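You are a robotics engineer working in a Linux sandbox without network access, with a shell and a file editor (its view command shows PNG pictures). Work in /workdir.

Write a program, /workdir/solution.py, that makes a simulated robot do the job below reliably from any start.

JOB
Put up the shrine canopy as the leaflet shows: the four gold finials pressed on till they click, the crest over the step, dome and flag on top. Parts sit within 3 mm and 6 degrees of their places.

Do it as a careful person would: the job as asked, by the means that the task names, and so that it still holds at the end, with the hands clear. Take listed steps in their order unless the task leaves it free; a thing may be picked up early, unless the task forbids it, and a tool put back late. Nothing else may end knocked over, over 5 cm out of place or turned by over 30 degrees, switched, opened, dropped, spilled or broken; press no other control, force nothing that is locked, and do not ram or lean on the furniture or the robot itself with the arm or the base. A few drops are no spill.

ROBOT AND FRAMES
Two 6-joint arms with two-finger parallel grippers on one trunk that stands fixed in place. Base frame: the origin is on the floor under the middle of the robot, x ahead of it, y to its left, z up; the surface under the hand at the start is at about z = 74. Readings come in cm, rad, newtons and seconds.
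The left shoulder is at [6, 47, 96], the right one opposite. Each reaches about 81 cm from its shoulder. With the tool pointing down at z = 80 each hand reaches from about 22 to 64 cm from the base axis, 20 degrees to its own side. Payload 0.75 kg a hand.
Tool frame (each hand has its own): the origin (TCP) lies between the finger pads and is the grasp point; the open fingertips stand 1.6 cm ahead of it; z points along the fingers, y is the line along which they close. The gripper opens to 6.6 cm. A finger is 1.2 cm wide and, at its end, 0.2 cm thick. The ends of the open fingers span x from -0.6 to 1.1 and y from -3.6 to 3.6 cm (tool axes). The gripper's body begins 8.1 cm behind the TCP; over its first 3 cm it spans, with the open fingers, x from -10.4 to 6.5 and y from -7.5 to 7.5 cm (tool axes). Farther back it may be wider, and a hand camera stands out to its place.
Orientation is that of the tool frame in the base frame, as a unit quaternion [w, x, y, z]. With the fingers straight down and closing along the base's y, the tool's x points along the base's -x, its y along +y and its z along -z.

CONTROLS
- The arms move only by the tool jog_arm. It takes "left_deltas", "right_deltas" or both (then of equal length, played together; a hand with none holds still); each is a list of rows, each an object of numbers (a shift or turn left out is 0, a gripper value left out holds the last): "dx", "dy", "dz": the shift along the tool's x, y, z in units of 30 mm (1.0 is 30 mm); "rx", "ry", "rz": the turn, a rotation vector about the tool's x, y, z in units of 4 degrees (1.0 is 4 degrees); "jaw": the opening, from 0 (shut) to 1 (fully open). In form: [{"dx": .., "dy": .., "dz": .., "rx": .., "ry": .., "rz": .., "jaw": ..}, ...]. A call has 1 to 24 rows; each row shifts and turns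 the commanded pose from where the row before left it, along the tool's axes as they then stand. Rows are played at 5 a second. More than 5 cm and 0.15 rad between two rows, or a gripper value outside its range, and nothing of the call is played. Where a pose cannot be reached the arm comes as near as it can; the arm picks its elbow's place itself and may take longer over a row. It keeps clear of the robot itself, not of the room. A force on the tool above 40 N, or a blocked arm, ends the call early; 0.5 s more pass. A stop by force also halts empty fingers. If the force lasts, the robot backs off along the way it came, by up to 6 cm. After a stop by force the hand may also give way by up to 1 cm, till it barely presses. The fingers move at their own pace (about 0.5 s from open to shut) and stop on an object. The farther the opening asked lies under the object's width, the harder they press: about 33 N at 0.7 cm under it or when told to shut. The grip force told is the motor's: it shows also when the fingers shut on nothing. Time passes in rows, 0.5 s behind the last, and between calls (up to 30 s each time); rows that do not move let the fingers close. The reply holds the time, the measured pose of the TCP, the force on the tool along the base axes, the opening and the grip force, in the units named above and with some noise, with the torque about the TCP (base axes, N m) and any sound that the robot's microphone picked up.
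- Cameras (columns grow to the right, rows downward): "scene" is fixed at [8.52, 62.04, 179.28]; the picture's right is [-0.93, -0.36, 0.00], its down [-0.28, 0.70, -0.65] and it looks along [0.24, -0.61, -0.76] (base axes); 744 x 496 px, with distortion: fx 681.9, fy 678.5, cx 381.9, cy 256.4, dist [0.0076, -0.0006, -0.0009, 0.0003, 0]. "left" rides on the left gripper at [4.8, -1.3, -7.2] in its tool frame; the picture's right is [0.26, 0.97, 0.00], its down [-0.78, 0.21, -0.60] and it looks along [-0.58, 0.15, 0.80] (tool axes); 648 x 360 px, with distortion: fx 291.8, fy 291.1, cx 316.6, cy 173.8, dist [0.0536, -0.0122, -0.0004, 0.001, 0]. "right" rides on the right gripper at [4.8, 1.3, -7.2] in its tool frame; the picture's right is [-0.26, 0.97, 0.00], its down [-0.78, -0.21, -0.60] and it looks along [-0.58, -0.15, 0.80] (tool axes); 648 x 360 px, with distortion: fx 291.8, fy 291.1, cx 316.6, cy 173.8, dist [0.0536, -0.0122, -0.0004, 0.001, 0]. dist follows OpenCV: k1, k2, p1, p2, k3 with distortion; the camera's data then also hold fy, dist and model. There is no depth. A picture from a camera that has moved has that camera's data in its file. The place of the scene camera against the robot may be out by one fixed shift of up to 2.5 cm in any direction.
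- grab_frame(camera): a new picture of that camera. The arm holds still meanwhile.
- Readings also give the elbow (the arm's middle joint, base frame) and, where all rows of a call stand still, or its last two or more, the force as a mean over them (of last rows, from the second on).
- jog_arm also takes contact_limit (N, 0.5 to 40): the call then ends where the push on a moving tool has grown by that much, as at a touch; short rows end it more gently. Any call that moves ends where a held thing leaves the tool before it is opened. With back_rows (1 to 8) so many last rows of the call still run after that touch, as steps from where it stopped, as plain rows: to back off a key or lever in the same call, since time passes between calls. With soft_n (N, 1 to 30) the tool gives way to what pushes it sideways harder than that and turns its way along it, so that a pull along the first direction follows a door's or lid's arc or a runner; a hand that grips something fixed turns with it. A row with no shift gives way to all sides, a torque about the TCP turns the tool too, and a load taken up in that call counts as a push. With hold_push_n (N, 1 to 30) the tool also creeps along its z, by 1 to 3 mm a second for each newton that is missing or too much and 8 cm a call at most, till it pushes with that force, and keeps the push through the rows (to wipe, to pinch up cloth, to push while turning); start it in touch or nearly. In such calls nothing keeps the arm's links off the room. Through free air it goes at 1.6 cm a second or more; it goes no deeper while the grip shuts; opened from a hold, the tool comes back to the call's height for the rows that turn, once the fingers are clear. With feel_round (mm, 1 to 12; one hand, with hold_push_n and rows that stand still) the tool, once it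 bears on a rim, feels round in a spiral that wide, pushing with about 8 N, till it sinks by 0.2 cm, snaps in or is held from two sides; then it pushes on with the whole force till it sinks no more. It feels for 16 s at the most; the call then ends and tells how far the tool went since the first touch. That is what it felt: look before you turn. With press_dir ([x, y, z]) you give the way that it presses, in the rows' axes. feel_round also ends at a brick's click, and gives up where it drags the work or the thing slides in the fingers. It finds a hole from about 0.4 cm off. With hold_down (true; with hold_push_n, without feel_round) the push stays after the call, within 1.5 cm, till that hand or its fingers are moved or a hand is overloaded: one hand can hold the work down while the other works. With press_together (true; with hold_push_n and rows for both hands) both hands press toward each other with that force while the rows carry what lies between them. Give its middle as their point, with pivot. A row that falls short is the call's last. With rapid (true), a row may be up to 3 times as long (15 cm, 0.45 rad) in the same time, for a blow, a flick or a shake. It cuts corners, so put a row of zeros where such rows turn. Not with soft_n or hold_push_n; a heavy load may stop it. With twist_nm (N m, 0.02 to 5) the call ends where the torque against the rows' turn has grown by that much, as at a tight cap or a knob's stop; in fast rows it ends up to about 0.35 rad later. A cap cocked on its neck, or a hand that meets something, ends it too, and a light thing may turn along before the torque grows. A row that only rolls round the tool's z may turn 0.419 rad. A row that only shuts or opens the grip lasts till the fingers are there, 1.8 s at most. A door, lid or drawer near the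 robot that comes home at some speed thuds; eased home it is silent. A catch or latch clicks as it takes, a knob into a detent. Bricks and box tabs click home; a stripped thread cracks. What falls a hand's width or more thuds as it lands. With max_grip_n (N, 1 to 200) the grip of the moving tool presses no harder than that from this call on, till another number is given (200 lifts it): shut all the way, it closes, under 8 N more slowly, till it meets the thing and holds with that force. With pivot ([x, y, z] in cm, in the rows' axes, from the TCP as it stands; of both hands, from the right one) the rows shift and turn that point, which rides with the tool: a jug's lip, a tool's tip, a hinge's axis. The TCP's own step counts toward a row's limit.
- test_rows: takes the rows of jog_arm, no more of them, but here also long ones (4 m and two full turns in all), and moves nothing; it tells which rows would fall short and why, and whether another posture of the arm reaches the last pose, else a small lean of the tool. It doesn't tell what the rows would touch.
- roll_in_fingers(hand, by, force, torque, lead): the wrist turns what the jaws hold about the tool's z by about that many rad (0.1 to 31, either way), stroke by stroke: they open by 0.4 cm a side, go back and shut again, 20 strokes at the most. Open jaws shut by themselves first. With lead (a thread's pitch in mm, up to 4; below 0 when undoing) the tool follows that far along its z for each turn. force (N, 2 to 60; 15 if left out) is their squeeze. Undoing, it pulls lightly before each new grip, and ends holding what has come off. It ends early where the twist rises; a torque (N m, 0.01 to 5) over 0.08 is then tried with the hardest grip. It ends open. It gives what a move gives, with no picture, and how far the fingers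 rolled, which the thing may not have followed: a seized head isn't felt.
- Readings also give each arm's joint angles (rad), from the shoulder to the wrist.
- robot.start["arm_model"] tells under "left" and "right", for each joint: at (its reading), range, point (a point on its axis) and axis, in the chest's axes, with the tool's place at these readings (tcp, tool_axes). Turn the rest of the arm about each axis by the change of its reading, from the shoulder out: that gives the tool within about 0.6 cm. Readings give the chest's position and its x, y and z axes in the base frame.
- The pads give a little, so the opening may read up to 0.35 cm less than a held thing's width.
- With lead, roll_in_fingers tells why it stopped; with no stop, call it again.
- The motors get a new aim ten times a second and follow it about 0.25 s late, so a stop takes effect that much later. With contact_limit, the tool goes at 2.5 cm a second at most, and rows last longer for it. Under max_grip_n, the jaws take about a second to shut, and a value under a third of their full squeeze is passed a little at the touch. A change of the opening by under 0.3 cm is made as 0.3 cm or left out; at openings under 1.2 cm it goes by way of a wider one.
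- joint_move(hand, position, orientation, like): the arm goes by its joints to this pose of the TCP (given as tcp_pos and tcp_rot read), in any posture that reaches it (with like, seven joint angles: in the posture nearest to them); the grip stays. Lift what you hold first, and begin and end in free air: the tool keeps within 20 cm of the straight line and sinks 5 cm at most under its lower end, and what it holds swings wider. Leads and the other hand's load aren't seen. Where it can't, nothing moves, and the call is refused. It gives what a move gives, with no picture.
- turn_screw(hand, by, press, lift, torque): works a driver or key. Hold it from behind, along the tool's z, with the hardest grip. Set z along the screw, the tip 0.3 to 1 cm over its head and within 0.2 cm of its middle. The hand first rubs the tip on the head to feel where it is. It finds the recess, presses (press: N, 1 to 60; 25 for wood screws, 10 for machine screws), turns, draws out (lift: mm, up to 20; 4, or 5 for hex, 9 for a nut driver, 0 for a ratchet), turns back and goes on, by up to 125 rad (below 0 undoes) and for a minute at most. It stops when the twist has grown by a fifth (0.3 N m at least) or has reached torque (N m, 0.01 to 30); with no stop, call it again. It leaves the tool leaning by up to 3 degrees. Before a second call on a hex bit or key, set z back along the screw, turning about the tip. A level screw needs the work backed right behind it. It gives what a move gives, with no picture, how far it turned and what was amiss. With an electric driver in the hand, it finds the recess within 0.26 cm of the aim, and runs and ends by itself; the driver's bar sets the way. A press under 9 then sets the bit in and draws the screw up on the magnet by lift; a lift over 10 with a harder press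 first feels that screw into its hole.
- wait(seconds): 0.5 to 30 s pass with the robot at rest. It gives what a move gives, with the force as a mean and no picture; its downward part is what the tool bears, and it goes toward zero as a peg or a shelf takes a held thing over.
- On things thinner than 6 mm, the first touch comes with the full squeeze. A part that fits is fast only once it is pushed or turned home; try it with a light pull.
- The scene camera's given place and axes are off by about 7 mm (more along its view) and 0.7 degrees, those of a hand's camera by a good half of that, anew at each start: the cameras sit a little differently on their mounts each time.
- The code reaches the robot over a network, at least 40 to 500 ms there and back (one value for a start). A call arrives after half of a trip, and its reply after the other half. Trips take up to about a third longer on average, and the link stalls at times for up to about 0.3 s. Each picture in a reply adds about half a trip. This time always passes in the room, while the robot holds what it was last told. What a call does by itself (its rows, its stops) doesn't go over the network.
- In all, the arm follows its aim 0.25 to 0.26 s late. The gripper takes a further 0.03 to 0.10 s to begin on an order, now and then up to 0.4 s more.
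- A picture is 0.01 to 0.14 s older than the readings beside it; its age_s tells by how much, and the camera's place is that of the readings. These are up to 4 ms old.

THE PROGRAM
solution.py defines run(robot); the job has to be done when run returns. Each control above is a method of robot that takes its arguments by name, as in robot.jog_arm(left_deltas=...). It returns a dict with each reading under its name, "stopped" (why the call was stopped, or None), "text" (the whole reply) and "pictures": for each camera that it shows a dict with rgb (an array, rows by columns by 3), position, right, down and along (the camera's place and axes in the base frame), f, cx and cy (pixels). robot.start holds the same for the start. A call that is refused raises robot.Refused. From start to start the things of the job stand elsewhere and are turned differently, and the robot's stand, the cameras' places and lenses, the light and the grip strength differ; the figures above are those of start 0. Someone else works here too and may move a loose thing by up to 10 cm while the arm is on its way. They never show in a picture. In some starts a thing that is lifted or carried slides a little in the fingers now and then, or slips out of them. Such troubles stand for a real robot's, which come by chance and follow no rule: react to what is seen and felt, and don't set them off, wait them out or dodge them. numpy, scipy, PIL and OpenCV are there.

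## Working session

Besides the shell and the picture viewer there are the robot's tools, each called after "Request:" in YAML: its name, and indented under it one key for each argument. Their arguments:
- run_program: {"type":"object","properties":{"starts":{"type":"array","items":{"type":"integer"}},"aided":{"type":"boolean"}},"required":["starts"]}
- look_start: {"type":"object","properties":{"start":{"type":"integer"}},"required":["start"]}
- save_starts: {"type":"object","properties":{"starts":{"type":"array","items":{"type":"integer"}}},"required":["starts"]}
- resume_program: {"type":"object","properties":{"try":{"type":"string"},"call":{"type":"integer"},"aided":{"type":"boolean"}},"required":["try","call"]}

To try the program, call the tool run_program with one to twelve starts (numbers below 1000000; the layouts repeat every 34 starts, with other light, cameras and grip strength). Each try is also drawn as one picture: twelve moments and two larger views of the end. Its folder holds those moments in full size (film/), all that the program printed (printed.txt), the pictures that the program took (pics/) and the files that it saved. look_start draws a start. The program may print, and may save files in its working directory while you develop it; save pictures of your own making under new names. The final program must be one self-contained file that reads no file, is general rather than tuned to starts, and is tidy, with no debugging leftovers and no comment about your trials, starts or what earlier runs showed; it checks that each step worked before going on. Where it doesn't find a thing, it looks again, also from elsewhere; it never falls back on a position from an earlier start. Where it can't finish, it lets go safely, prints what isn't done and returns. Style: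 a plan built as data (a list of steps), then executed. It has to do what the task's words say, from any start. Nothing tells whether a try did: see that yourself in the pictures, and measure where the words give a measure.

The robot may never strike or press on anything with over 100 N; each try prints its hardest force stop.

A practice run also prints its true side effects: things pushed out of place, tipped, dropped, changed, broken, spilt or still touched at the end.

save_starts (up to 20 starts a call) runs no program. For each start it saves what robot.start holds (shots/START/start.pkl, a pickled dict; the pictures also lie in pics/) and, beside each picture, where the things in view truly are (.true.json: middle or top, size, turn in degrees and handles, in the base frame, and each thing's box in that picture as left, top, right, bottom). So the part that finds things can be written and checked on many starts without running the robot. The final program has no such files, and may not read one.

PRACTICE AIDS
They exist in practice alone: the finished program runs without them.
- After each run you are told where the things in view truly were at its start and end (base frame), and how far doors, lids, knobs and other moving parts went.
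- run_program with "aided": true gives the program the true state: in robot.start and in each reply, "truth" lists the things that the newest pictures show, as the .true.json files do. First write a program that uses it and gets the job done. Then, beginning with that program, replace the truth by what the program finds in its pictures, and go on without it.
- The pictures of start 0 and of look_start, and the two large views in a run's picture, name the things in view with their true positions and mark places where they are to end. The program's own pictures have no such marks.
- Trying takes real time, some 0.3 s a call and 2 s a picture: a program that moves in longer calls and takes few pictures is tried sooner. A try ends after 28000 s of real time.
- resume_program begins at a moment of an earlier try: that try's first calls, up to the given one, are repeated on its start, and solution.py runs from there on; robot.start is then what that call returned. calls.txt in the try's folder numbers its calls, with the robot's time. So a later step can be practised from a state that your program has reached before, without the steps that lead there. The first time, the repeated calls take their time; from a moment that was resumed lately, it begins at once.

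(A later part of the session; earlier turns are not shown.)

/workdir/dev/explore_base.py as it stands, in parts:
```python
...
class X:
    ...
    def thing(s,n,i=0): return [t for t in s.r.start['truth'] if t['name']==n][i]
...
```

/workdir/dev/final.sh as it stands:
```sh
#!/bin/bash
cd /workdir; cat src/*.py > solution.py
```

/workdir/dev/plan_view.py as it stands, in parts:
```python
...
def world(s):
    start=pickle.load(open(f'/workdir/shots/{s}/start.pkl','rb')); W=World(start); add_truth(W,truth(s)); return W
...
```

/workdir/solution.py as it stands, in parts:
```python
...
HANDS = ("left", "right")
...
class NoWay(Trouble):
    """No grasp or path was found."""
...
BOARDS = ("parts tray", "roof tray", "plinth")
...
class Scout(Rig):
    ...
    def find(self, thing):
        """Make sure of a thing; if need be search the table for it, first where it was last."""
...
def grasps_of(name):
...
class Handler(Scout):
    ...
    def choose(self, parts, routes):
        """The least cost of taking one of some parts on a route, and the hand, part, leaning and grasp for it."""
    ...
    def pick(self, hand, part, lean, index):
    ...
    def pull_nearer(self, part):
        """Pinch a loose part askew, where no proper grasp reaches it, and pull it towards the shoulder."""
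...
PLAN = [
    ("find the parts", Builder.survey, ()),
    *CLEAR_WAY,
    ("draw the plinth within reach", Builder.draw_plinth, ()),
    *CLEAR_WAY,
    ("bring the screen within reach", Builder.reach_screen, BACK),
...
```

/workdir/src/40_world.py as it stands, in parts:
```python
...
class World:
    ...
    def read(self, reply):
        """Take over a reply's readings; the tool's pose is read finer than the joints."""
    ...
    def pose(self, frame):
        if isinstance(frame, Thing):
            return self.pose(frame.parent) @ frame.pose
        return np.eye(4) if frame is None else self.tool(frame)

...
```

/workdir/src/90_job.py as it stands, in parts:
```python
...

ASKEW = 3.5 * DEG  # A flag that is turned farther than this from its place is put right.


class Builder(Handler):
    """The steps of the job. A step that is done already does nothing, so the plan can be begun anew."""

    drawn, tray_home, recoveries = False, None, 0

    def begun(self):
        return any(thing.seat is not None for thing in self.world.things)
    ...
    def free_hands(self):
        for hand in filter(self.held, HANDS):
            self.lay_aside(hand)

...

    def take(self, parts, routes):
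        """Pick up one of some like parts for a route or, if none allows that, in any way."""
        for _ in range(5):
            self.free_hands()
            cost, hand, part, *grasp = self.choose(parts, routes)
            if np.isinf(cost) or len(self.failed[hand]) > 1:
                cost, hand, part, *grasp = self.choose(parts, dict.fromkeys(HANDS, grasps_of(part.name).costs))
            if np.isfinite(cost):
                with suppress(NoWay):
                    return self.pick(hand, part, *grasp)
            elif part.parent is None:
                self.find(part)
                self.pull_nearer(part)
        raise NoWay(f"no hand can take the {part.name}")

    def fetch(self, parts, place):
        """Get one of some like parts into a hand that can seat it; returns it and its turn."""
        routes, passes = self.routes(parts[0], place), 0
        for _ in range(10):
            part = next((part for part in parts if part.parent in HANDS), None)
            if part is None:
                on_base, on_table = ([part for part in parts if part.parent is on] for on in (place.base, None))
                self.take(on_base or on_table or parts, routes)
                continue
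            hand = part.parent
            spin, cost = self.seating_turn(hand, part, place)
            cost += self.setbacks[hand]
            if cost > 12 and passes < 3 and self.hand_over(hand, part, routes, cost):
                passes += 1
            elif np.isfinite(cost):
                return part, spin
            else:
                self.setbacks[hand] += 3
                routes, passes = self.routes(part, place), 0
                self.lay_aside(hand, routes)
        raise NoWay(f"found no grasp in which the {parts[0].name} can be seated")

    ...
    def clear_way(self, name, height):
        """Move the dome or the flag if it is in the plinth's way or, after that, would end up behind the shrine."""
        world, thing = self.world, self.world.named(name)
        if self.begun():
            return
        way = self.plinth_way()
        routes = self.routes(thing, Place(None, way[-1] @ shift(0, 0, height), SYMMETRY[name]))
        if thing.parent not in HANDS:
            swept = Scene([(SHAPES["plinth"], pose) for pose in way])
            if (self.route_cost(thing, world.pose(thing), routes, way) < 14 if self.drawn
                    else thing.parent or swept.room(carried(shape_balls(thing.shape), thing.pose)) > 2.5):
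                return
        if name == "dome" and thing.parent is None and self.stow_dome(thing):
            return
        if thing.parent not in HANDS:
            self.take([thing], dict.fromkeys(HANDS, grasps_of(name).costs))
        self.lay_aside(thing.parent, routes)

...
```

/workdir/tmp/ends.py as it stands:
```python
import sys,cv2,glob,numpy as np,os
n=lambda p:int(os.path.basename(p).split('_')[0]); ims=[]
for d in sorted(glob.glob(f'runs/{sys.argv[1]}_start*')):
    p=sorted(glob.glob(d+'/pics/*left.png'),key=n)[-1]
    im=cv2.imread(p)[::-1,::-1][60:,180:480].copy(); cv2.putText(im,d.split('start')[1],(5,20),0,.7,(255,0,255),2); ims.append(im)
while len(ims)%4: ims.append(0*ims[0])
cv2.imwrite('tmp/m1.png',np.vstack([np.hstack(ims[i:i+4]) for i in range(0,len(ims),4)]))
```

```bash
cd /workdir && cp -r src tmp/src_G && python3 - <<'EOF'
import re
p='src/90_job.py'; s=open(p).read()
old=s[s.index("    def take(self, parts, routes):"):s.index("    def fetch(self, parts, place):")]
new='''    def take(self, parts, routes):
        """Pick up one of some like parts for a route or, if none allows that, in any way."""
        for _ in range(5):
            self.free_hands()
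            cost, hand, part, *grasp = self.choose(parts, routes)
            stuck = len(self.failed[hand]) > 1
            if np.isinf(cost) or stuck:
                cost, hand, part, *grasp = self.choose(parts, any_route(part))
            if (np.isinf(cost) or stuck) and self.take_neighbour(part):
                continue
            if np.isfinite(cost):
                with suppress(NoWay):
                    return self.pick(hand, part, *grasp)
            elif part.parent is None:
                self.find(part)
                self.pull_nearer(part)
        raise NoWay(f"no hand can take the {part.name}")

    def take_neighbour(self, part):
        """Pick up a small loose part that hems in another; tell whether there was one to take."""
        loose = [thing for thing in self.world.things if thing.parent is None and thing.name not in (*BOARDS, "roof")]
        for other in loose:
            if part in loose and other is not part and norm((other.pose - part.pose)[:3, 3]) < HEMMED_IN:
                self.find(other)
                cost, hand, _, *grasp = self.choose([other], any_route(other))
                if np.isfinite(cost):
                    self.pick(hand, other, *grasp)
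                    return True
        return False

'''
s=s.replace(old,new)
s=s.replace('''is put right.

''','''is put right.
HEMMED_IN = 8.0  # A loose part nearer than this to another may keep the fingers off it.


def any_route(part):
    """Routes that ask nothing of a grasp but that it holds."""
    return dict.fromkeys(HANDS, grasps_of(part.name).costs)

''',1)
s=s.replace("self.take([thing], dict.fromkeys(HANDS, grasps_of(name).costs))","self.take([thing], any_route(thing))")
open(p,'w').write(s)
EOF
diff tmp/src_G/90_job.py src/90_job.py; grep -n -B2 -A22 "^class Thing" src/40_world.py
cat > dev/x_hem.py <<'EOF'


# ---- test hook: begin from a resumed moment, tell of neighbours, stop before the screen
_tn=Builder.take_neighbour
def _take_neighbour(s,part):
    print('neighbour of',part.name,[(t.name,np.round(t.pose[:3,3],1)) for t in s.world.things if t.name in ('dome','flag')])
    r=_tn(s,part); print(' ->',r); return r
Builder.take_neighbour=_take_neighbour
PLAN[:]=PLAN[:6]
_run2=run
def run(robot):
    st=dict(robot.wait(seconds=0.5)); st['pictures']={h:robot.grab_frame(camera=h)['pictures'][h] for h in HANDS}
    class R:
        start=st; Refused=robot.Refused
        def __getattr__(s,n): return getattr(robot,n)
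    _run2(R())
EOF
cat src/*.py dev/x_hem.py > solution.py; python3 -c "import ast;ast.parse(open('solution.py').read())"
```

```text
3a4,9
> HEMMED_IN = 8.0  # A loose part nearer than this to another may keep the fingers off it.
> 
> 
> def any_route(part):
>     """Routes that ask nothing of a grasp but that it holds."""
>     return dict.fromkeys(HANDS, grasps_of(part.name).costs)
71,72c77,81
<             if np.isinf(cost) or len(self.failed[hand]) > 1:
<                 cost, hand, part, *grasp = self.choose(parts, dict.fromkeys(HANDS, grasps_of(part.name).costs))
---
>             stuck = len(self.failed[hand]) > 1
>             if np.isinf(cost) or stuck:
>                 cost, hand, part, *grasp = self.choose(parts, any_route(part))
>             if (np.isinf(cost) or stuck) and self.take_neighbour(part):
>                 continue
80a90,101
>     def take_neighbour(self, part):
>         """Pick up a small loose part that hems in another; tell whether there was one to take."""
>         loose = [thing for thing in self.world.things if thing.parent is None and thing.name not in (*BOARDS, "roof")]
>         for other in loose:
>             if part in loose and other is not part and norm((other.pose - part.pose)[:3, 3]) < HEMMED_IN:
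>                 self.find(other)
>                 cost, hand, _, *grasp = self.choose([other], any_route(other))
>                 if np.isfinite(cost):
>                     self.pick(hand, other, *grasp)
>                     return True
>         return False
> 
304c325
<             self.take([thing], dict.fromkeys(HANDS, grasps_of(name).costs))
---
>             self.take([thing], any_route(thing))
20-
21-@dataclass(eq=False)
22:class Thing:
23-    """A body in the model. Its pose is relative to its parent: a thing, a hand or None.
24-
25-    A part that is known to sit in its place in the shrine has that place as its seat.
26-    A finial that has snapped home is fast.
27-    """
28-    name: str
29-    pose: np.ndarray
30-    parent: object
31-    index: int
32-    seat: np.ndarray = None
33-    last_seen: np.ndarray = None
34-    fast: bool = False
35-
36-    @property
37-    def shape(self):
38-        return SHAPES[self.name]
39-
40-    @property
41-    def state(self):
42-        return slice(self.index, self.index + 6)
43-
44-    @property
```

Request:
resume_program:
  try: "060_start288"
  call: 153

```text
start 288: the program ran to its end; ended at 685 s after 206 calls; force stops 0; side effects: none; picture: runs/061_start288/film.png
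truly, at the start (base frame, cm): canopy plinth middle [50.0, -3.2, 75.4], turned -88.0 degrees; pillar middle [51.8, 34.6, 82.4], turned -90.0 degrees; pillar middle [51.8, 29.0, 82.4], turned -90.0 degrees; pillar middle [51.8, 23.4, 82.4], turned -90.0 degrees; pillar middle [51.8, 17.8, 82.4], turned -90.0 degrees; back screen middle [58.8, 26.2, 80.7], turned -90.0 degrees; side railing middle [44.3, 32.2, 77.2], turned -90.0 degrees; side railing middle [44.3, 20.2, 77.2], turned -90.0 degrees; canopy roof middle [49.7, -31.5, 77.7], turned -80.0 degrees; dome middle [32.5, -5.9, 77.1], turned -28.0 degrees; saffron flag middle [31.6, -17.3, 74.4], turned -41.0 degrees; crest middle [36.5, -40.5, 77.6], turned -80.0 degrees; gold finial middle [37.3, 34.7, 77.7], turned -90.0 degrees; gold finial middle [37.3, 29.1, 77.7], turned -90.0 degrees; gold finial middle [37.3, 23.5, 77.7], turned -90.0 degrees; gold finial middle [37.3, 17.9, 77.7], turned -90.0 degrees
truly, at the end (base frame, cm): canopy plinth middle [34.5, 0.3, 75.4], turned -91.0 degrees; pillar middle [51.8, 34.6, 82.4], turned -90.0 degrees; pillar middle [51.8, 29.0, 82.4], turned -90.0 degrees; pillar middle [51.8, 23.4, 82.4], turned -90.0 degrees; pillar middle [51.8, 17.8, 82.4], turned -90.0 degrees; back screen middle [58.8, 26.2, 80.7], turned -90.0 degrees; canopy roof middle [45.1, -33.3, 77.7], turned -81.0 degrees; dome middle [45.1, -52.0, 77.1], turned 76.0 degrees; saffron flag middle [43.6, -15.9, 74.4], turned -96.0 degrees; crest middle [36.5, -40.5, 77.6], turned -80.0 degrees; gold finial middle [37.3, 34.7, 77.7], turned -90.0 degrees; gold finial middle [37.3, 29.1, 77.7], turned -90.0 degrees; roof board middle [44.7, -32.4, 75.0], turned -80.0 degrees; shrine canopy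 leaflet middle [75.6, -6.5, 87.3], turned -95.0 degrees; pillar board middle [47.8, 26.2, 75.3], turned -90.0 degrees
get the flag out of the way: the flag is not where it was
neighbour of flag [('dome', array([ 34.4, -18.1,  75.5])), ('flag', array([ 32. , -16.1,  75. ]))]
 -> True
The shrine canopy is up.
```

```bash
cd /workdir && bash dev/final.sh && cp solution.py tmp/final_H.py && python3 -m py_compile solution.py && (python3 -m pyflakes solution.py 2>&1 | head) ; awk 'length>120' solution.py | wc -l; grep -n -i "open(\|debug\|trial\|start [0-9]\|truth\|todo" solution.py | head
```

```text
python3.13: No module named pyflakes
0
```

Request:
run_program:
  starts: [297,298,299,300,301,302,303,304,305,306,307,322]

```text
start 297: the program ran to its end; ended at 1755 s after 992 calls; force stops 1, the hardest at 40 N; side effects: none; picture: runs/062_start297/film.png
truly, at the start (base frame, cm): canopy plinth middle [50.4, -18.8, 75.4], turned -121.0 degrees; pillar middle [51.5, 18.3, 82.4], turned -91.0 degrees; pillar middle [51.4, 12.7, 82.4], turned -91.0 degrees; pillar middle [51.3, 7.1, 82.4], turned -91.0 degrees; pillar middle [51.3, 1.5, 82.4], turned -91.0 degrees; back screen middle [58.4, 9.8, 80.7], turned -91.0 degrees; side railing middle [43.9, 16.0, 77.2], turned -91.0 degrees; side railing middle [43.8, 4.0, 77.2], turned -91.0 degrees; canopy roof middle [52.7, -49.5, 77.7], turned -93.0 degrees; dome middle [32.8, -31.0, 77.1], turned -169.0 degrees; saffron flag middle [32.8, -42.8, 75.2], turned 25.0 degrees; crest middle [37.9, -55.4, 77.6], turned -93.0 degrees; gold finial middle [37.0, 18.5, 77.7], turned -91.0 degrees; gold finial middle [36.9, 12.9, 77.7], turned -91.0 degrees; gold finial middle [36.8, 7.3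, 77.7], turned -91.0 degrees; gold finial middle [36.8, 1.7, 77.7], turned -91.0 degrees
truly, at the end (base frame, cm): canopy plinth middle [35.8, -13.9, 75.4], turned -91.0 degrees; pillar middle [42.7, -6.5, 83.2], turned -121.0 degrees; pillar middle [30.9, -6.4, 83.2], turned -122.0 degrees; pillar middle [30.7, -21.1, 83.2], turned 148.0 degrees; pillar middle [42.6, -21.3, 83.2], turned -77.0 degrees; back screen middle [42.6, -14.0, 81.5], turned -91.0 degrees; side railing middle [36.8, -6.5, 78.0], turned -1.0 degrees; side railing middle [36.6, -21.2, 78.0], turned 179.0 degrees; canopy roof middle [36.8, -13.8, 90.7], turned -91.0 degrees; dome middle [36.8, -13.8, 94.3], turned -70.0 degrees; saffron flag middle [36.9, -15.2, 99.4], turned -92.0 degrees; crest middle [30.0, -13.7, 91.6], turned -90.0 degrees; gold finial middle [30.9, -6.4, 91.7], turned -76.0 degrees; gold finial middle [30.7, -21.1, 91.7], turned -121.0 degrees; gold finial middle [42.6, -21.3, 91.7], turned -121.0 degrees; gold finial middle [42.7, -6.5, 91.7], turned -44.0 degrees
roof: stopped (right hand): the held thing left the tool; the commanded pose is now the measured one
flag: stopped in row 4 (right hand): the force on the tool passed its limit at 40 N (the readings are from after the stop); the commanded pose is now the measured one
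The shrine canopy is up.

start 298: the program ran to its end; ended at 1350 s after 997 calls; force stops 0; side effects: none; picture: runs/062_start298/film.png
truly, at the start (base frame, cm): canopy plinth middle [48.0, -10.3, 75.4], turned -104.0 degrees; pillar middle [54.0, 27.0, 82.4], turned -104.0 degrees; pillar middle [52.7, 21.5, 82.4], turned -104.0 degrees; pillar middle [51.4, 16.1, 82.4], turned -104.0 degrees; pillar middle [50.1, 10.6, 82.4], turned -104.0 degrees; back screen middle [58.9, 17.2, 80.7], turned -104.0 degrees; side railing middle [46.2, 26.4, 77.2], turned -104.0 degrees; side railing middle [43.4, 14.7, 77.2], turned -104.0 degrees; canopy roof middle [53.9, -36.7, 77.7], turned -86.0 degrees; dome middle [29.3, -28.5, 77.1], turned 81.0 degrees; saffron flag middle [34.4, -43.8, 75.5], turned 5.0 degrees; crest middle [39.9, -44.2, 77.6], turned -86.0 degrees; gold finial middle [39.9, 30.4, 77.7], turned -104.0 degrees; gold finial middle [38.6, 24.9, 77.7], turned -104.0 degrees; gold finial middle [37.3, 19.5, 77.7], turned -104.0 degrees; gold finial middle [36.0, 14.0, 77.7], turned -104.0 degrees
truly, at the end (base frame, cm): canopy plinth middle [36.9, -3.7, 75.4], turned -91.0 degrees; pillar middle [43.9, 3.5, 83.2], turned -119.0 degrees; pillar middle [31.7, -11.0, 83.2], turned -134.0 degrees; pillar middle [32.1, 3.8, 83.2], turned -135.0 degrees; pillar middle [43.6, -11.3, 83.2], turned 179.0 degrees; back screen middle [43.6, -3.9, 81.5], turned -91.0 degrees; side railing middle [37.7, -11.1, 78.0], turned 179.0 degrees; side railing middle [37.9, 3.7, 78.0], turned 179.0 degrees; canopy roof middle [37.8, -3.8, 90.7], turned -91.0 degrees; dome middle [37.8, -3.7, 94.3], turned 158.0 degrees; saffron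 flag middle [37.6, -5.1, 99.4], turned -94.0 degrees; crest middle [31.1, -3.6, 91.6], turned -92.0 degrees; gold finial middle [43.6, -11.3, 91.7], turned 59.0 degrees; gold finial middle [31.7, -11.0, 91.7], turned -16.0 degrees; gold finial middle [32.1, 3.8, 91.7], turned -122.0 degrees; gold finial middle [43.9, 3.5, 91.7], turned -122.0 degrees
roof: the roof has moved
flag: the flag has shifted in the fingers
The shrine canopy is up.

start 299: the program ran to its end; ended at 1519 s after 981 calls; force stops 0; side effects: none; picture: runs/062_start299/film.png
truly, at the start (base frame, cm): canopy plinth middle [49.9, -25.6, 75.4], turned -91.0 degrees; pillar middle [52.6, 9.3, 82.4], turned -96.0 degrees; pillar middle [52.0, 3.7, 82.4], turned -96.0 degrees; pillar middle [51.4, -1.9, 82.4], turned -96.0 degrees; pillar middle [50.9, -7.4, 82.4], turned -96.0 degrees; back screen middle [58.7, 0.2, 80.7], turned -96.0 degrees; side railing middle [44.9, 7.6, 77.2], turned -96.0 degrees; side railing middle [43.6, -4.3, 77.2], turned -96.0 degrees; canopy roof middle [51.5, -54.4, 77.7], turned -69.0 degrees; dome middle [35.1, -29.2, 77.1], turned 110.0 degrees; saffron flag middle [32.9, -57.9, 78.1], turned 77.0 degrees; crest middle [40.4, -65.8, 77.6], turned -69.0 degrees; gold finial middle [38.2, 10.7, 77.7], turned -96.0 degrees; gold finial middle [37.6, 5.2, 77.7], turned -96.0 degrees; gold finial middle [37.0, -0.4, 77.7], turned -96.0 degrees; gold finial middle [36.4, -6.0, 77.7], turned -96.0 degrees
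truly, at the end (base frame, cm): canopy plinth middle [35.5, -22.0, 75.4], turned -91.0 degrees; pillar middle [30.7, -14.5, 83.2], turned -136.0 degrees; pillar middle [30.3, -29.3, 83.2], turned 135.0 degrees; pillar middle [42.4, -14.7, 83.2], turned -61.0 degrees; pillar middle [42.2, -29.5, 83.2], turned -78.0 degrees; back screen middle [42.3, -22.1, 81.5], turned -91.0 degrees; side railing middle [36.5, -14.6, 78.0], turned 179.0 degrees; side railing middle [36.2, -29.4, 78.0], turned 179.0 degrees; canopy roof middle [36.4, -22.0, 90.7], turned -91.0 degrees; dome middle [36.4, -22.0, 94.3], turned 113.0 degrees; saffron flag middle [36.4, -23.4, 99.4], turned -90.0 degrees; crest middle [29.6, -22.0, 91.6], turned -91.0 degrees; gold finial middle [30.7, -14.5, 91.7], turned -76.0 degrees; gold finial middle [42.4, -14.7, 91.7], turned -106.0 degrees; gold finial middle [42.2, -29.5, 91.7], turned -121.0 degrees; gold finial middle [30.3, -29.3, 91.7], turned -166.0 degrees
The shrine canopy is up.

start 300: the program ran to its end; ended at 1485 s after 1024 calls; force stops 0; side effects: none; picture: runs/062_start300/film.png
truly, at the start (base frame, cm): canopy plinth middle [46.1, -6.7, 75.4], turned -84.0 degrees; pillar middle [47.5, 29.0, 82.4], turned -92.0 degrees; pillar middle [47.4, 23.4, 82.4], turned -92.0 degrees; pillar middle [47.2, 17.8, 82.4], turned -92.0 degrees; pillar middle [47.1, 12.2, 82.4], turned -92.0 degrees; back screen middle [54.3, 20.4, 80.7], turned -92.0 degrees; side railing middle [40.0, 26.8, 77.2], turned -92.0 degrees; side railing middle [39.7, 14.8, 77.2], turned -92.0 degrees; canopy roof middle [48.9, -40.8, 77.7], turned -100.0 degrees; dome middle [42.4, -21.4, 77.1], turned 180.0 degrees;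 saffron flag middle [36.7, -13.9, 74.4], turned -2.0 degrees; crest middle [33.5, -44.8, 77.6], turned -100.0 degrees; gold finial middle [33.1, 29.4, 77.7], turned -92.0 degrees; gold finial middle [32.9, 23.8, 77.7], turned -92.0 degrees; gold finial middle [32.7, 18.2, 77.7], turned -92.0 degrees; gold finial middle [32.6, 12.6, 77.7], turned -92.0 degrees
truly, at the end (base frame, cm): canopy plinth middle [32.7, -3.0, 75.4], turned -91.0 degrees; pillar middle [27.8, 4.5, 83.2], turned -135.0 degrees; pillar middle [39.4, -10.5, 83.2], turned -149.0 degrees; pillar middle [39.6, 4.3, 83.2], turned -135.0 degrees; pillar middle [27.6, -10.3, 83.2], turned -119.0 degrees; back screen middle [39.5, -3.1, 81.5], turned -91.0 degrees; side railing middle [33.5, -10.4, 78.0], turned 178.0 degrees; side railing middle [33.7, 4.4, 78.0], turned 179.0 degrees; canopy roof middle [33.6, -3.0, 90.7], turned -91.0 degrees; dome middle [33.7, -3.0, 94.3], turned -178.0 degrees; saffron flag middle [33.6, -4.4, 99.4], turned -91.0 degrees; crest middle [26.8, -2.9, 91.6], turned -91.0 degrees; gold finial middle [39.4, -10.5, 91.7], turned 61.0 degrees; gold finial middle [27.6, -10.3, 91.7], turned 61.0 degrees; gold finial middle [39.6, 4.3, 91.7], turned -121.0 degrees; gold finial middle [27.8, 4.5, 91.7], turned 119.0 degrees
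The shrine canopy is up.

start 301: the program ran to its end; ended at 1506 s after 1033 calls; force stops 0; side effects: none; picture: runs/062_start301/film.png
truly, at the start (base frame, cm): canopy plinth middle [55.6, -4.0, 75.4], turned -76.0 degrees; pillar middle [61.0, 33.9, 82.4], turned -90.0 degrees; pillar middle [61.0, 28.3, 82.4], turned -90.0 degrees; pillar middle [61.0, 22.7, 82.4], turned -90.0 degrees; pillar middle [61.0, 17.1, 82.4], turned -90.0 degrees; back screen middle [68.0, 25.5, 80.7], turned -90.0 degrees; side railing middle [53.5, 31.5, 77.2], turned -90.0 degrees; side railing middle [53.5, 19.5, 77.2], turned -90.0 degrees; canopy roof middle [64.5, -30.8, 77.7], turned -84.0 degrees; dome middle [39.8, -34.9, 77.1], turned -122.0 degrees; saffron flag middle [54.6, -49.0, 74.4], turned 27.0 degrees; crest middle [50.8, -38.8, 77.6], turned -84.0 degrees; gold finial middle [46.5, 33.9, 77.7], turned -90.0 degrees; gold finial middle [46.5, 28.3, 77.7], turned -90.0 degrees; gold finial middle [46.5, 22.7, 77.7], turned -90.0 degrees; gold finial middle [46.5, 17.1, 77.7], turned -90.0 degrees
truly, at the end (base frame, cm): canopy plinth middle [46.7, -0.4, 75.4], turned -92.0 degrees; pillar middle [53.7, 6.9, 83.2], turned -107.0 degrees; pillar middle [41.5, -7.7, 83.2], turned -135.0 degrees; pillar middle [41.9, 7.1, 83.2], turned -107.0 degrees; pillar middle [53.4, -8.0, 83.2], turned -137.0 degrees; back screen middle [53.5, -0.5, 81.5], turned -91.0 degrees; side railing middle [47.4, -7.8, 78.0], turned 178.0 degrees; side railing middle [47.9, 7.0, 78.0], turned 178.0 degrees; canopy roof middle [47.6, -0.4, 90.7], turned -91.0 degrees; dome middle [47.5, -0.4, 94.3], turned 2.0 degrees; saffron flag middle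 [47.6, -1.7, 99.4], turned -90.0 degrees; crest middle [40.8, -0.3, 91.6], turned -91.0 degrees; gold finial middle [53.4, -8.0, 91.7], turned 44.0 degrees; gold finial middle [53.7, 6.9, 91.7], turned 90.0 degrees; gold finial middle [41.9, 7.1, 91.7], turned -120.0 degrees; gold finial middle [41.5, -7.7, 91.7], turned -45.0 degrees
The shrine canopy is up.

start 302: the program ran to its end; ended at 1240 s after 949 calls; force stops 0; side effects: none; picture: runs/062_start302/film.png
truly, at the start (base frame, cm): canopy plinth middle [49.6, 2.0, 75.4], turned -96.0 degrees; pillar middle [50.1, 41.5, 82.4], turned -78.0 degrees; pillar middle [51.3, 36.0, 82.4], turned -78.0 degrees; pillar middle [52.5, 30.5, 82.4], turned -78.0 degrees; pillar middle [53.6, 25.0, 82.4], turned -78.0 degrees; back screen middle [58.7, 34.7, 80.7], turned -78.0 degrees; side railing middle [43.3, 37.5, 77.2], turned -78.0 degrees; side railing middle [45.8, 25.8, 77.2], turned -78.0 degrees; canopy roof middle [52.0, -26.5, 77.7], turned -90.0 degrees; dome middle [42.2, -45.9, 77.1], turned -162.0 degrees; saffron flag middle [29.4, -36.9, 74.4], turned -152.0 degrees; crest middle [37.5, -33.1, 77.6], turned -90.0 degrees; gold finial middle [35.9, 38.4, 77.7], turned -78.0 degrees; gold finial middle [37.1, 32.9, 77.7], turned -78.0 degrees; gold finial middle [38.3, 27.5, 77.7], turned -78.0 degrees; gold finial middle [39.5, 22.0, 77.7], turned -78.0 degrees
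truly, at the end (base frame, cm): canopy plinth middle [35.9, 0.3, 75.4], turned -88.0 degrees; pillar middle [42.4, 7.9, 83.2], turned -116.0 degrees; pillar middle [31.2, -7.4, 83.2], turned -118.0 degrees; pillar middle [30.6, 7.5, 83.2], turned -118.0 degrees; pillar middle [43.0, -6.9, 83.2], turned -146.0 degrees; back screen middle [42.7, 0.5, 81.5], turned -88.0 degrees; side railing middle [37.0, -7.1, 78.0], turned 3.0 degrees; side railing middle [36.5, 7.7, 78.0], turned -178.0 degrees; canopy roof middle [36.8, 0.3, 90.7], turned -87.0 degrees; dome middle [36.7, 0.2, 94.3], turned -156.0 degrees; saffron flag middle [36.8, -1.2, 99.4], turned -86.0 degrees; crest middle [30.0, -0.1, 91.6], turned -87.0 degrees; gold finial middle [43.0, -6.8, 91.7], turned 121.0 degrees; gold finial middle [42.4, 7.9, 91.7], turned -72.0 degrees; gold finial middle [30.6, 7.5, 91.7], turned -102.0 degrees; gold finial middle [31.2, -7.4, 91.7], turned -131.0 degrees
The shrine canopy is up.

start 303: the program ran to its end; ended at 1484 s after 1066 calls; force stops 0; side effects: none; picture: runs/062_start303/film.png
truly, at the start (base frame, cm): canopy plinth middle [47.5, -14.9, 75.4], turned -87.0 degrees; pillar middle [50.7, 26.5, 82.4], turned -83.0 degrees; pillar middle [51.5, 20.9, 82.4], turned -83.0 degrees; pillar middle [52.2, 15.3, 82.4], turned -83.0 degrees; pillar middle [52.9, 9.8, 82.4], turned -83.0 degrees; back screen middle [58.8, 19.0, 80.7], turned -83.0 degrees; side railing middle [43.6, 23.1, 77.2], turned -83.0 degrees; side railing middle [45.2, 11.2, 77.2], turned -83.0 degrees; canopy roof middle [53.9, -42.6, 77.7], turned -97.0 degrees; dome middle [30.8, -22.6, 77.1], turned 126.0 degrees; saffron flag middle [27.1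, -42.0, 74.4], turned 101.0 degrees; crest middle [38.8, -47.4, 77.6], turned -97.0 degrees; gold finial middle [36.4, 24.6, 77.7], turned -83.0 degrees; gold finial middle [37.1, 19.0, 77.7], turned -83.0 degrees; gold finial middle [37.8, 13.5, 77.7], turned -83.0 degrees; gold finial middle [38.5, 7.9, 77.7], turned -83.0 degrees
truly, at the end (base frame, cm): canopy plinth middle [36.7, -7.7, 75.4], turned -90.0 degrees; pillar middle [43.5, -15.2, 83.2], turned -74.0 degrees; pillar middle [43.6, -0.4, 83.2], turned -105.0 degrees; pillar middle [31.7, -15.1, 83.2], turned -29.0 degrees; pillar middle [31.7, -0.4, 83.2], turned -105.0 degrees; back screen middle [43.5, -7.8, 81.5], turned -90.0 degrees; side railing middle [37.5, -15.2, 78.0], turned 180.0 degrees; side railing middle [37.6, -0.3, 78.0], turned 0.0 degrees; canopy roof middle [37.6, -7.8, 90.7], turned -90.0 degrees; dome middle [37.7, -7.8, 94.3], turned 114.0 degrees; saffron flag middle [37.7, -9.2, 99.4], turned -88.0 degrees; crest middle [30.9, -7.7, 91.6], turned -90.0 degrees; gold finial middle [31.7, -15.1, 91.7], turned -105.0 degrees; gold finial middle [43.6, -0.4, 91.7], turned -119.0 degrees; gold finial middle [43.5, -15.2, 91.7], turned -104.0 degrees; gold finial middle [31.7, -0.4, 91.7], turned 45.0 degrees
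The shrine canopy is up.

start 304: the program ran to its end; ended at 1868 s after 1215 calls; force stops 0; side effects: none; picture: runs/062_start304/film.png
truly, at the start (base frame, cm): canopy plinth middle [55.6, -11.7, 75.4], turned -98.0 degrees; pillar middle [55.4, 25.1, 82.4], turned -82.0 degrees; pillar middle [56.1, 19.5, 82.4], turned -82.0 degrees; pillar middle [56.9, 14.0, 82.4], turned -82.0 degrees; pillar middle [57.7, 8.4, 82.4], turned -82.0 degrees; back screen middle [63.5, 17.7, 80.7], turned -82.0 degrees; side railing middle [48.3, 21.6, 77.2], turned -82.0 degrees; side railing middle [49.9, 9.8, 77.2], turned -82.0 degrees; canopy roof middle [53.8, -45.7, 77.7], turned -95.0 degrees; dome middle [37.0, -8.0, 77.1], turned 162.0 degrees; saffron flag middle [56.0, -26.3, 74.4], turned -105.0 degrees; crest middle [38.8, -51.1, 77.6], turned -95.0 degrees; gold finial middle [41.0, 23.0, 77.7], turned -82.0 degrees; gold finial middle [41.8, 17.5, 77.7], turned -82.0 degrees; gold finial middle [42.6, 11.9, 77.7], turned -82.0 degrees; gold finial middle [43.3, 6.4, 77.7], turned -82.0 degrees
truly, at the end (base frame, cm): canopy plinth middle [38.9, -9.5, 75.4], turned -90.0 degrees; pillar middle [45.7, -16.9, 83.2], turned -150.0 degrees; pillar middle [45.8, -2.1, 83.2], turned -106.0 degrees; pillar middle [34.0, -16.9, 83.2], turned -75.0 degrees; pillar middle [34.0, -2.1, 83.2], turned -106.0 degrees; back screen middle [45.7, -9.5, 81.5], turned -90.0 degrees; side railing middle [39.9, -16.9, 78.0], turned 180.0 degrees; side railing middle [39.9, -2.1, 78.0], turned 0.0 degrees; canopy roof middle [39.9, -9.5, 90.7], turned -90.0 degrees; dome middle [39.9, -9.5, 94.3], turned 157.0 degrees; saffron flag middle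 [40.0, -10.9, 99.4], turned -89.0 degrees; crest middle [33.2, -9.4, 91.6], turned -90.0 degrees; gold finial middle [34.0, -16.9, 91.7], turned -120.0 degrees; gold finial middle [45.7, -16.9, 91.7], turned -120.0 degrees; gold finial middle [34.0, -2.1, 91.7], turned -106.0 degrees; gold finial middle [45.8, -2.1, 91.7], turned -61.0 degrees
The shrine canopy is up.

start 305: the program ran to its end; ended at 1494 s after 1023 calls; force stops 0; side effects: none; picture: runs/062_start305/film.png
truly, at the start (base frame, cm): canopy plinth middle [51.1, -0.6, 75.4], turned -84.0 degrees; pillar middle [52.0, 33.8, 82.4], turned -93.0 degrees; pillar middle [51.8, 28.2, 82.4], turned -93.0 degrees; pillar middle [51.5, 22.6, 82.4], turned -93.0 degrees; pillar middle [51.2, 17.0, 82.4], turned -93.0 degrees; back screen middle [58.6, 25.0, 80.7], turned -93.0 degrees; side railing middle [44.4, 31.7, 77.2], turned -93.0 degrees; side railing middle [43.8, 19.8, 77.2], turned -93.0 degrees; canopy roof middle [52.0, -31.5, 77.7], turned -90.0 degrees; dome middle [33.7, -11.2, 76.5], turned 158.0 degrees; saffron flag middle [36.7, -53.9, 74.4], turned 30.0 degrees; crest middle [37.5, -38.1, 77.6], turned -90.0 degrees; gold finial middle [37.6, 34.5, 77.7], turned -93.0 degrees; gold finial middle [37.3, 28.9, 77.7], turned -93.0 degrees; gold finial middle [37.0, 23.3, 77.7], turned -93.0 degrees; gold finial middle [36.7, 17.7, 77.7], turned -93.0 degrees
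truly, at the end (base frame, cm): canopy plinth middle [35.9, 0.1, 75.4], turned -92.0 degrees; pillar middle [42.9, 7.3, 83.2], turned -135.0 degrees; pillar middle [42.5, -7.5, 83.2], turned -151.0 degrees; pillar middle [30.7, -7.1, 83.2], turned -121.0 degrees; pillar middle [31.1, 7.6, 83.2], turned -121.0 degrees; back screen middle [42.7, -0.1, 81.5], turned -92.0 degrees; side railing middle [36.5, -7.3, 78.0], turned -2.0 degrees; side railing middle [37.0, 7.4, 78.0], turned 178.0 degrees; canopy roof middle [36.8, 0.0, 90.7], turned -92.0 degrees; dome middle [36.8, 0.0, 94.3], turned -146.0 degrees; saffron flag middle [36.7, -1.4, 99.4], turned -90.0 degrees; crest middle [30.0, 0.2, 91.6], turned -91.0 degrees; gold finial middle [42.5, -7.5, 91.7], turned -2.0 degrees; gold finial middle [31.1, 7.6, 91.7], turned -121.0 degrees; gold finial middle [42.9, 7.3, 91.7], turned -92.0 degrees; gold finial middle [30.7, -7.1, 91.7], turned -77.0 degrees
The shrine canopy is up.

start 306: the program ran to its end; ended at 1763 s after 1131 calls; force stops 0; side effects: none; picture: runs/062_start306/film.png
truly, at the start (base frame, cm): canopy plinth middle [39.4, -24.2, 75.4], turned -95.0 degrees; pillar middle [44.6, 16.5, 82.4], turned -77.0 degrees; pillar middle [45.9, 11.1, 82.4], turned -77.0 degrees; pillar middle [47.2, 5.6, 82.4], turned -77.0 degrees; pillar middle [48.5, 0.2, 82.4], turned -77.0 degrees; back screen middle [53.4, 9.9, 80.7], turned -77.0 degrees; side railing middle [37.9, 12.5, 77.2], turned -77.0 degrees; side railing middle [40.6, 0.8, 77.2], turned -77.0 degrees; canopy roof middle [49.5, -51.6, 77.7], turned -94.0 degrees; dome middle [58.7, -28.1, 77.1], turned -80.0 degrees; saffron flag middle [24.1, -63.6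, 74.4], turned 11.0 degrees; crest middle [34.6, -57.2, 77.6], turned -94.0 degrees; gold finial middle [30.5, 13.3, 77.7], turned -77.0 degrees; gold finial middle [31.8, 7.8, 77.7], turned -77.0 degrees; gold finial middle [33.1, 2.3, 77.7], turned -77.0 degrees; gold finial middle [34.3, -3.1, 77.7], turned -77.0 degrees
truly, at the end (base frame, cm): canopy plinth middle [32.8, -18.8, 75.4], turned -91.0 degrees; pillar middle [27.9, -11.4, 83.2], turned -136.0 degrees; pillar middle [27.7, -26.1, 83.2], turned 138.0 degrees; pillar middle [39.7, -11.5, 83.2], turned -60.0 degrees; pillar middle [39.5, -26.2, 83.2], turned -46.0 degrees; back screen middle [39.6, -18.9, 81.5], turned -91.0 degrees; side railing middle [33.8, -11.5, 78.0], turned 179.0 degrees; side railing middle [33.7, -26.2, 78.0], turned 180.0 degrees; canopy roof middle [33.8, -18.8, 90.7], turned -91.0 degrees; dome middle [33.7, -18.8, 94.3], turned -56.0 degrees; saffron flag middle [33.7, -20.2, 99.4], turned -93.0 degrees; crest middle [27.0, -18.6, 91.6], turned -91.0 degrees; gold finial middle [27.9, -11.4, 91.7], turned -106.0 degrees; gold finial middle [39.7, -11.5, 91.7], turned -106.0 degrees; gold finial middle [39.5, -26.2, 91.7], turned -106.0 degrees; gold finial middle [27.7, -26.1, 91.7], turned -165.0 degrees
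The shrine canopy is up.

start 307: the program ran to its end; ended at 1331 s after 1024 calls; force stops 0; side effects: none; picture: runs/062_start307/film.png
truly, at the start (base frame, cm): canopy plinth middle [55.8, -10.7, 75.4], turned -65.0 degrees; pillar middle [55.9, 31.0, 82.4], turned -89.0 degrees; pillar middle [56.0, 25.4, 82.4], turned -89.0 degrees; pillar middle [56.1, 19.8, 82.4], turned -89.0 degrees; pillar middle [56.2, 14.2, 82.4], turned -89.0 degrees; back screen middle [63.1, 22.7, 80.7], turned -89.0 degrees; side railing middle [48.5, 28.5, 77.2], turned -89.0 degrees; side railing middle [48.6, 16.5, 77.2], turned -89.0 degrees; canopy roof middle [58.9, -38.8, 77.7], turned -84.0 degrees; dome middle [43.7, -32.3, 77.9], turned -84.0 degrees; saffron flag middle [33.1, -31.3, 74.5], turned -99.0 degrees; crest middle [45.2, -46.8, 77.6], turned -84.0 degrees; gold finial middle [41.4, 30.8, 77.7], turned -89.0 degrees; gold finial middle [41.5, 25.2, 77.7], turned -89.0 degrees; gold finial middle [41.6, 19.6, 77.7], turned -89.0 degrees; gold finial middle [41.7, 14.0, 77.7], turned -89.0 degrees
truly, at the end (base frame, cm): canopy plinth middle [41.3, -1.2, 75.4], turned -92.0 degrees; pillar middle [48.3, 6.0, 83.2], turned -121.0 degrees; pillar middle [36.1, -8.4, 83.2], turned -132.0 degrees; pillar middle [36.5, 6.3, 83.2], turned -112.0 degrees; pillar middle [48.0, -8.8, 83.2], turned -137.0 degrees; back screen middle [48.1, -1.4, 81.5], turned -92.0 degrees; side railing middle [42.0, -8.6, 78.0], turned -2.0 degrees; side railing middle [42.4, 6.2, 78.0], turned 179.0 degrees; canopy roof middle [42.2, -1.2, 90.7], turned -91.0 degrees; dome middle [42.2, -1.3, 94.3], turned -24.0 degrees; saffron flag middle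 [42.2, -2.7, 99.4], turned -90.0 degrees; crest middle [35.5, -1.1, 91.6], turned -91.0 degrees; gold finial middle [48.0, -8.8, 91.7], turned 44.0 degrees; gold finial middle [36.5, 6.3, 91.7], turned -106.0 degrees; gold finial middle [48.4, 6.0, 91.7], turned -107.0 degrees; gold finial middle [36.1, -8.4, 91.7], turned -44.0 degrees
The shrine canopy is up.

start 322: the program ran to its end; ended at 1519 s after 1019 calls; force stops 0; side effects: none; picture: runs/062_start322/film.png
truly, at the start (base frame, cm): canopy plinth middle [50.0, -3.2, 75.4], turned -88.0 degrees; pillar middle [51.8, 34.6, 82.4], turned -90.0 degrees; pillar middle [51.8, 29.0, 82.4], turned -90.0 degrees; pillar middle [51.8, 23.4, 82.4], turned -90.0 degrees; pillar middle [51.8, 17.8, 82.4], turned -90.0 degrees; back screen middle [58.8, 26.2, 80.7], turned -90.0 degrees; side railing middle [44.3, 32.2, 77.2], turned -90.0 degrees; side railing middle [44.3, 20.2, 77.2], turned -90.0 degrees; canopy roof middle [49.7, -31.5, 77.7], turned -80.0 degrees; dome middle [32.5, -5.9, 77.1], turned -28.0 degrees; saffron flag middle [31.6, -17.3, 74.4], turned -41.0 degrees; crest middle [36.5, -40.5, 77.6], turned -80.0 degrees; gold finial middle [37.3, 34.7, 77.7], turned -90.0 degrees; gold finial middle [37.3, 29.1, 77.7], turned -90.0 degrees; gold finial middle [37.3, 23.5, 77.7], turned -90.0 degrees; gold finial middle [37.3, 17.9, 77.7], turned -90.0 degrees
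truly, at the end (base frame, cm): canopy plinth middle [34.6, 0.3, 75.4], turned -91.0 degrees; pillar middle [41.5, 7.5, 83.2], turned -137.0 degrees; pillar middle [41.2, -7.2, 83.2], turned -151.0 degrees; pillar middle [29.4, -7.0, 83.2], turned -122.0 degrees; pillar middle [29.7, 7.8, 83.2], turned -121.0 degrees; back screen middle [41.4, 0.1, 81.5], turned -92.0 degrees; side railing middle [35.3, -7.1, 78.0], turned -1.0 degrees; side railing middle [35.7, 7.7, 78.0], turned 179.0 degrees; canopy roof middle [35.5, 0.3, 90.7], turned -91.0 degrees; dome middle [35.5, 0.3, 94.3], turned -53.0 degrees; saffron flag middle [35.4, -1.1, 99.4], turned -92.0 degrees; crest middle [28.7, 0.4, 91.6], turned -91.0 degrees; gold finial middle [41.2, -7.2, 91.7], turned -17.0 degrees; gold finial middle [41.6, 7.5, 91.7], turned -106.0 degrees; gold finial middle [29.7, 7.8, 91.7], turned -121.0 degrees; gold finial middle [29.4, -7.0, 91.7], turned -76.0 degrees
roof: stopped in row 6 (right hand): the held thing left the tool; the commanded pose is now the measured one
The shrine canopy is up.
```

```bash
cd /workdir && cat tmp/measure.py && python3 tmp/measure.py <<'EOF'
297 35.8 -13.9 -91 42.7 -6.5 30.9 -6.4 30.7 -21.1 42.6 -21.3 42.6 -14.0 -91 36.8 -6.5 -1 36.6 -21.2 179 36.8 -13.8 -91 36.8 -13.8 36.9 -15.2 -92 30.0 -13.7 -90 30.9 -6.4 30.7 -21.1 42.6 -21.3 42.7 -6.5
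298 36.9 -3.7 -91 43.9 3.5 31.7 -11.0 32.1 3.8 43.6 -11.3 43.6 -3.9 -91 37.7 -11.1 179 37.9 3.7 179 37.8 -3.8 -91 37.8 -3.7 37.6 -5.1 -94 31.1 -3.6 -92 43.6 -11.3 31.7 -11.0 32.1 3.8 43.9 3.5
299 35.5 -22.0 -91 30.7 -14.5 30.3 -29.3 42.4 -14.7 42.2 -29.5 42.3 -22.1 -91 36.5 -14.6 179 36.2 -29.4 179 36.4 -22.0 -91 36.4 -22.0 36.4 -23.4 -90 29.6 -22.0 -91 30.7 -14.5 42.4 -14.7 42.2 -29.5 30.3 -29.3
300 32.7 -3.0 -91 27.8 4.5 39.4 -10.5 39.6 4.3 27.6 -10.3 39.5 -3.1 -91 33.5 -10.4 178 33.7 4.4 179 33.6 -3.0 -91 33.7 -3.0 33.6 -4.4 -91 26.8 -2.9 -91 39.4 -10.5 27.6 -10.3 39.6 4.3 27.8 4.5
301 46.7 -0.4 -92 53.7 6.9 41.5 -7.7 41.9 7.1 53.4 -8.0 53.5 -0.5 -91 47.4 -7.8 178 47.9 7.0 178 47.6 -0.4 -91 47.5 -0.4 47.6 -1.7 -90 40.8 -0.3 -91 53.4 -8.0 53.7 6.9 41.9 7.1 41.5 -7.7
302 35.9 0.3 -88 42.4 7.9 31.2 -7.4 30.6 7.5 43.0 -6.9 42.7 0.5 -88 37.0 -7.1 3 36.5 7.7 -178 36.8 0.3 -87 36.7 0.2 36.8 -1.2 -86 30.0 -0.1 -87 43.0 -6.8 42.4 7.9 30.6 7.5 31.2 -7.4
303 36.7 -7.7 -90 43.5 -15.2 43.6 -0.4 31.7 -15.1 31.7 -0.4 43.5 -7.8 -90 37.5 -15.2 180 37.6 -0.3 0 37.6 -7.8 -90 37.7 -7.8 37.7 -9.2 -88 30.9 -7.7 -90 31.7 -15.1 43.6 -0.4 43.5 -15.2 31.7 -0.4
304 38.9 -9.5 -90 45.7 -16.9 45.8 -2.1 34.0 -16.9 34.0 -2.1 45.7 -9.5 -90 39.9 -16.9 180 39.9 -2.1 0 39.9 -9.5 -90 39.9 -9.5 40.0 -10.9 -89 33.2 -9.4 -90 34.0 -16.9 45.7 -16.9 34.0 -2.1 45.8 -2.1
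305 35.9 0.1 -92 42.9 7.3 42.5 -7.5 30.7 -7.1 31.1 7.6 42.7 -0.1 -92 36.5 -7.3 -2 37.0 7.4 178 36.8 0.0 -92 36.8 0.0 36.7 -1.4 -90 30.0 0.2 -91 42.5 -7.5 31.1 7.6 42.9 7.3 30.7 -7.1
306 32.8 -18.8 -91 27.9 -11.4 27.7 -26.1 39.7 -11.5 39.5 -26.2 39.6 -18.9 -91 33.8 -11.5 179 33.7 -26.2 180 33.8 -18.8 -91 33.7 -18.8 33.7 -20.2 -93 27.0 -18.6 -91 27.9 -11.4 39.7 -11.5 39.5 -26.2 27.7 -26.1
307 41.3 -1.2 -92 48.3 6.0 36.1 -8.4 36.5 6.3 48.0 -8.8 48.1 -1.4 -92 42.0 -8.6 -2 42.4 6.2 179 42.2 -1.2 -91 42.2 -1.3 42.2 -2.7 -90 35.5 -1.1 -91 48.0 -8.8 36.5 6.3 48.4 6.0 36.1 -8.4
322 34.6 0.3 -91 41.5 7.5 41.2 -7.2 29.4 -7.0 29.7 7.8 41.4 0.1 -92 35.3 -7.1 -1 35.7 7.7 179 35.5 0.3 -91 35.5 0.3 35.4 -1.1 -92 28.7 0.4 -91 41.2 -7.2 41.6 7.5 29.7 7.8 29.4 -7.0
EOF
python3 tmp/ends.py 062; cmp solution.py tmp/final_H.py && cmp solution.py runs/062_start322/solution.py && echo "solution.py is the tallied file"
```

```text
"""end truth: plinth x y yaw | 4 pillars x y | screen x y yaw | 2 railings x y yaw | roof x y yaw | dome x y | flag x y yaw | crest x y yaw | 4 finials x y"""
import sys,numpy as np
C=[(a*7.4,b*5.9) for a in(1,-1) for b in(1,-1)]
SPEC=[('pillar',C,0)]*4+[('screen',[(0,5.9)],360)]+[('railing',[(7.4,0),(-7.4,0)],180)]*2+[('roof',[(0,0)],360),('dome',[(0,0)],0),('flag',[(1.35,0)],360),('crest',[(0,-6.8)],360)]+[('finial',C,0)]*4
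for line in sys.stdin:
    s,*v=map(float,line.split()); a=np.radians(v[2]); R=np.array([[np.cos(a),np.sin(a)],[-np.sin(a),np.cos(a)]]); p=np.array(v[:2]); yaw=v[2]; v=v[3:]; d=[];t=[]
    for n,seats,sym in SPEC:
        q=R@(np.array(v[:2])-p)-(0,0.9); v=v[2:]; d.append((round(10*np.linalg.norm(q-seats,axis=1).min(),1),n))
        if sym: t.append((abs((v[0]-yaw-90*(n=='railing')+sym/2)%sym-sym/2),n)); v=v[1:]
    assert not v; print(int(s),'worst mm',max(d),'worst deg',max(t))
297 worst mm (np.float64(2.3), 'flag') worst deg (1.0, 'flag')
298 worst mm (np.float64(1.8), 'flag') worst deg (3.0, 'flag')
299 worst mm (np.float64(1.0), 'crest') worst deg (1.0, 'flag')
300 worst mm (np.float64(1.0), 'dome') worst deg (1.0, 'railing')
301 worst mm (np.float64(1.7), 'pillar') worst deg (2.0, 'flag')
302 worst mm (np.float64(1.9), 'flag') worst deg (2.0, 'flag')
303 worst mm (np.float64(1.8), 'flag') worst deg (2.0, 'flag')
304 worst mm (np.float64(2.2), 'crest') worst deg (1.0, 'flag')
305 worst mm (np.float64(1.3), 'flag') worst deg (2.0, 'flag')
306 worst mm (np.float64(1.4), 'crest') worst deg (2.0, 'flag')
307 worst mm (np.float64(1.7), 'pillar') worst deg (2.0, 'flag')
322 worst mm (np.float64(1.1), 'finial') worst deg (1.0, 'screen')
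solution.py is the tallied file
```

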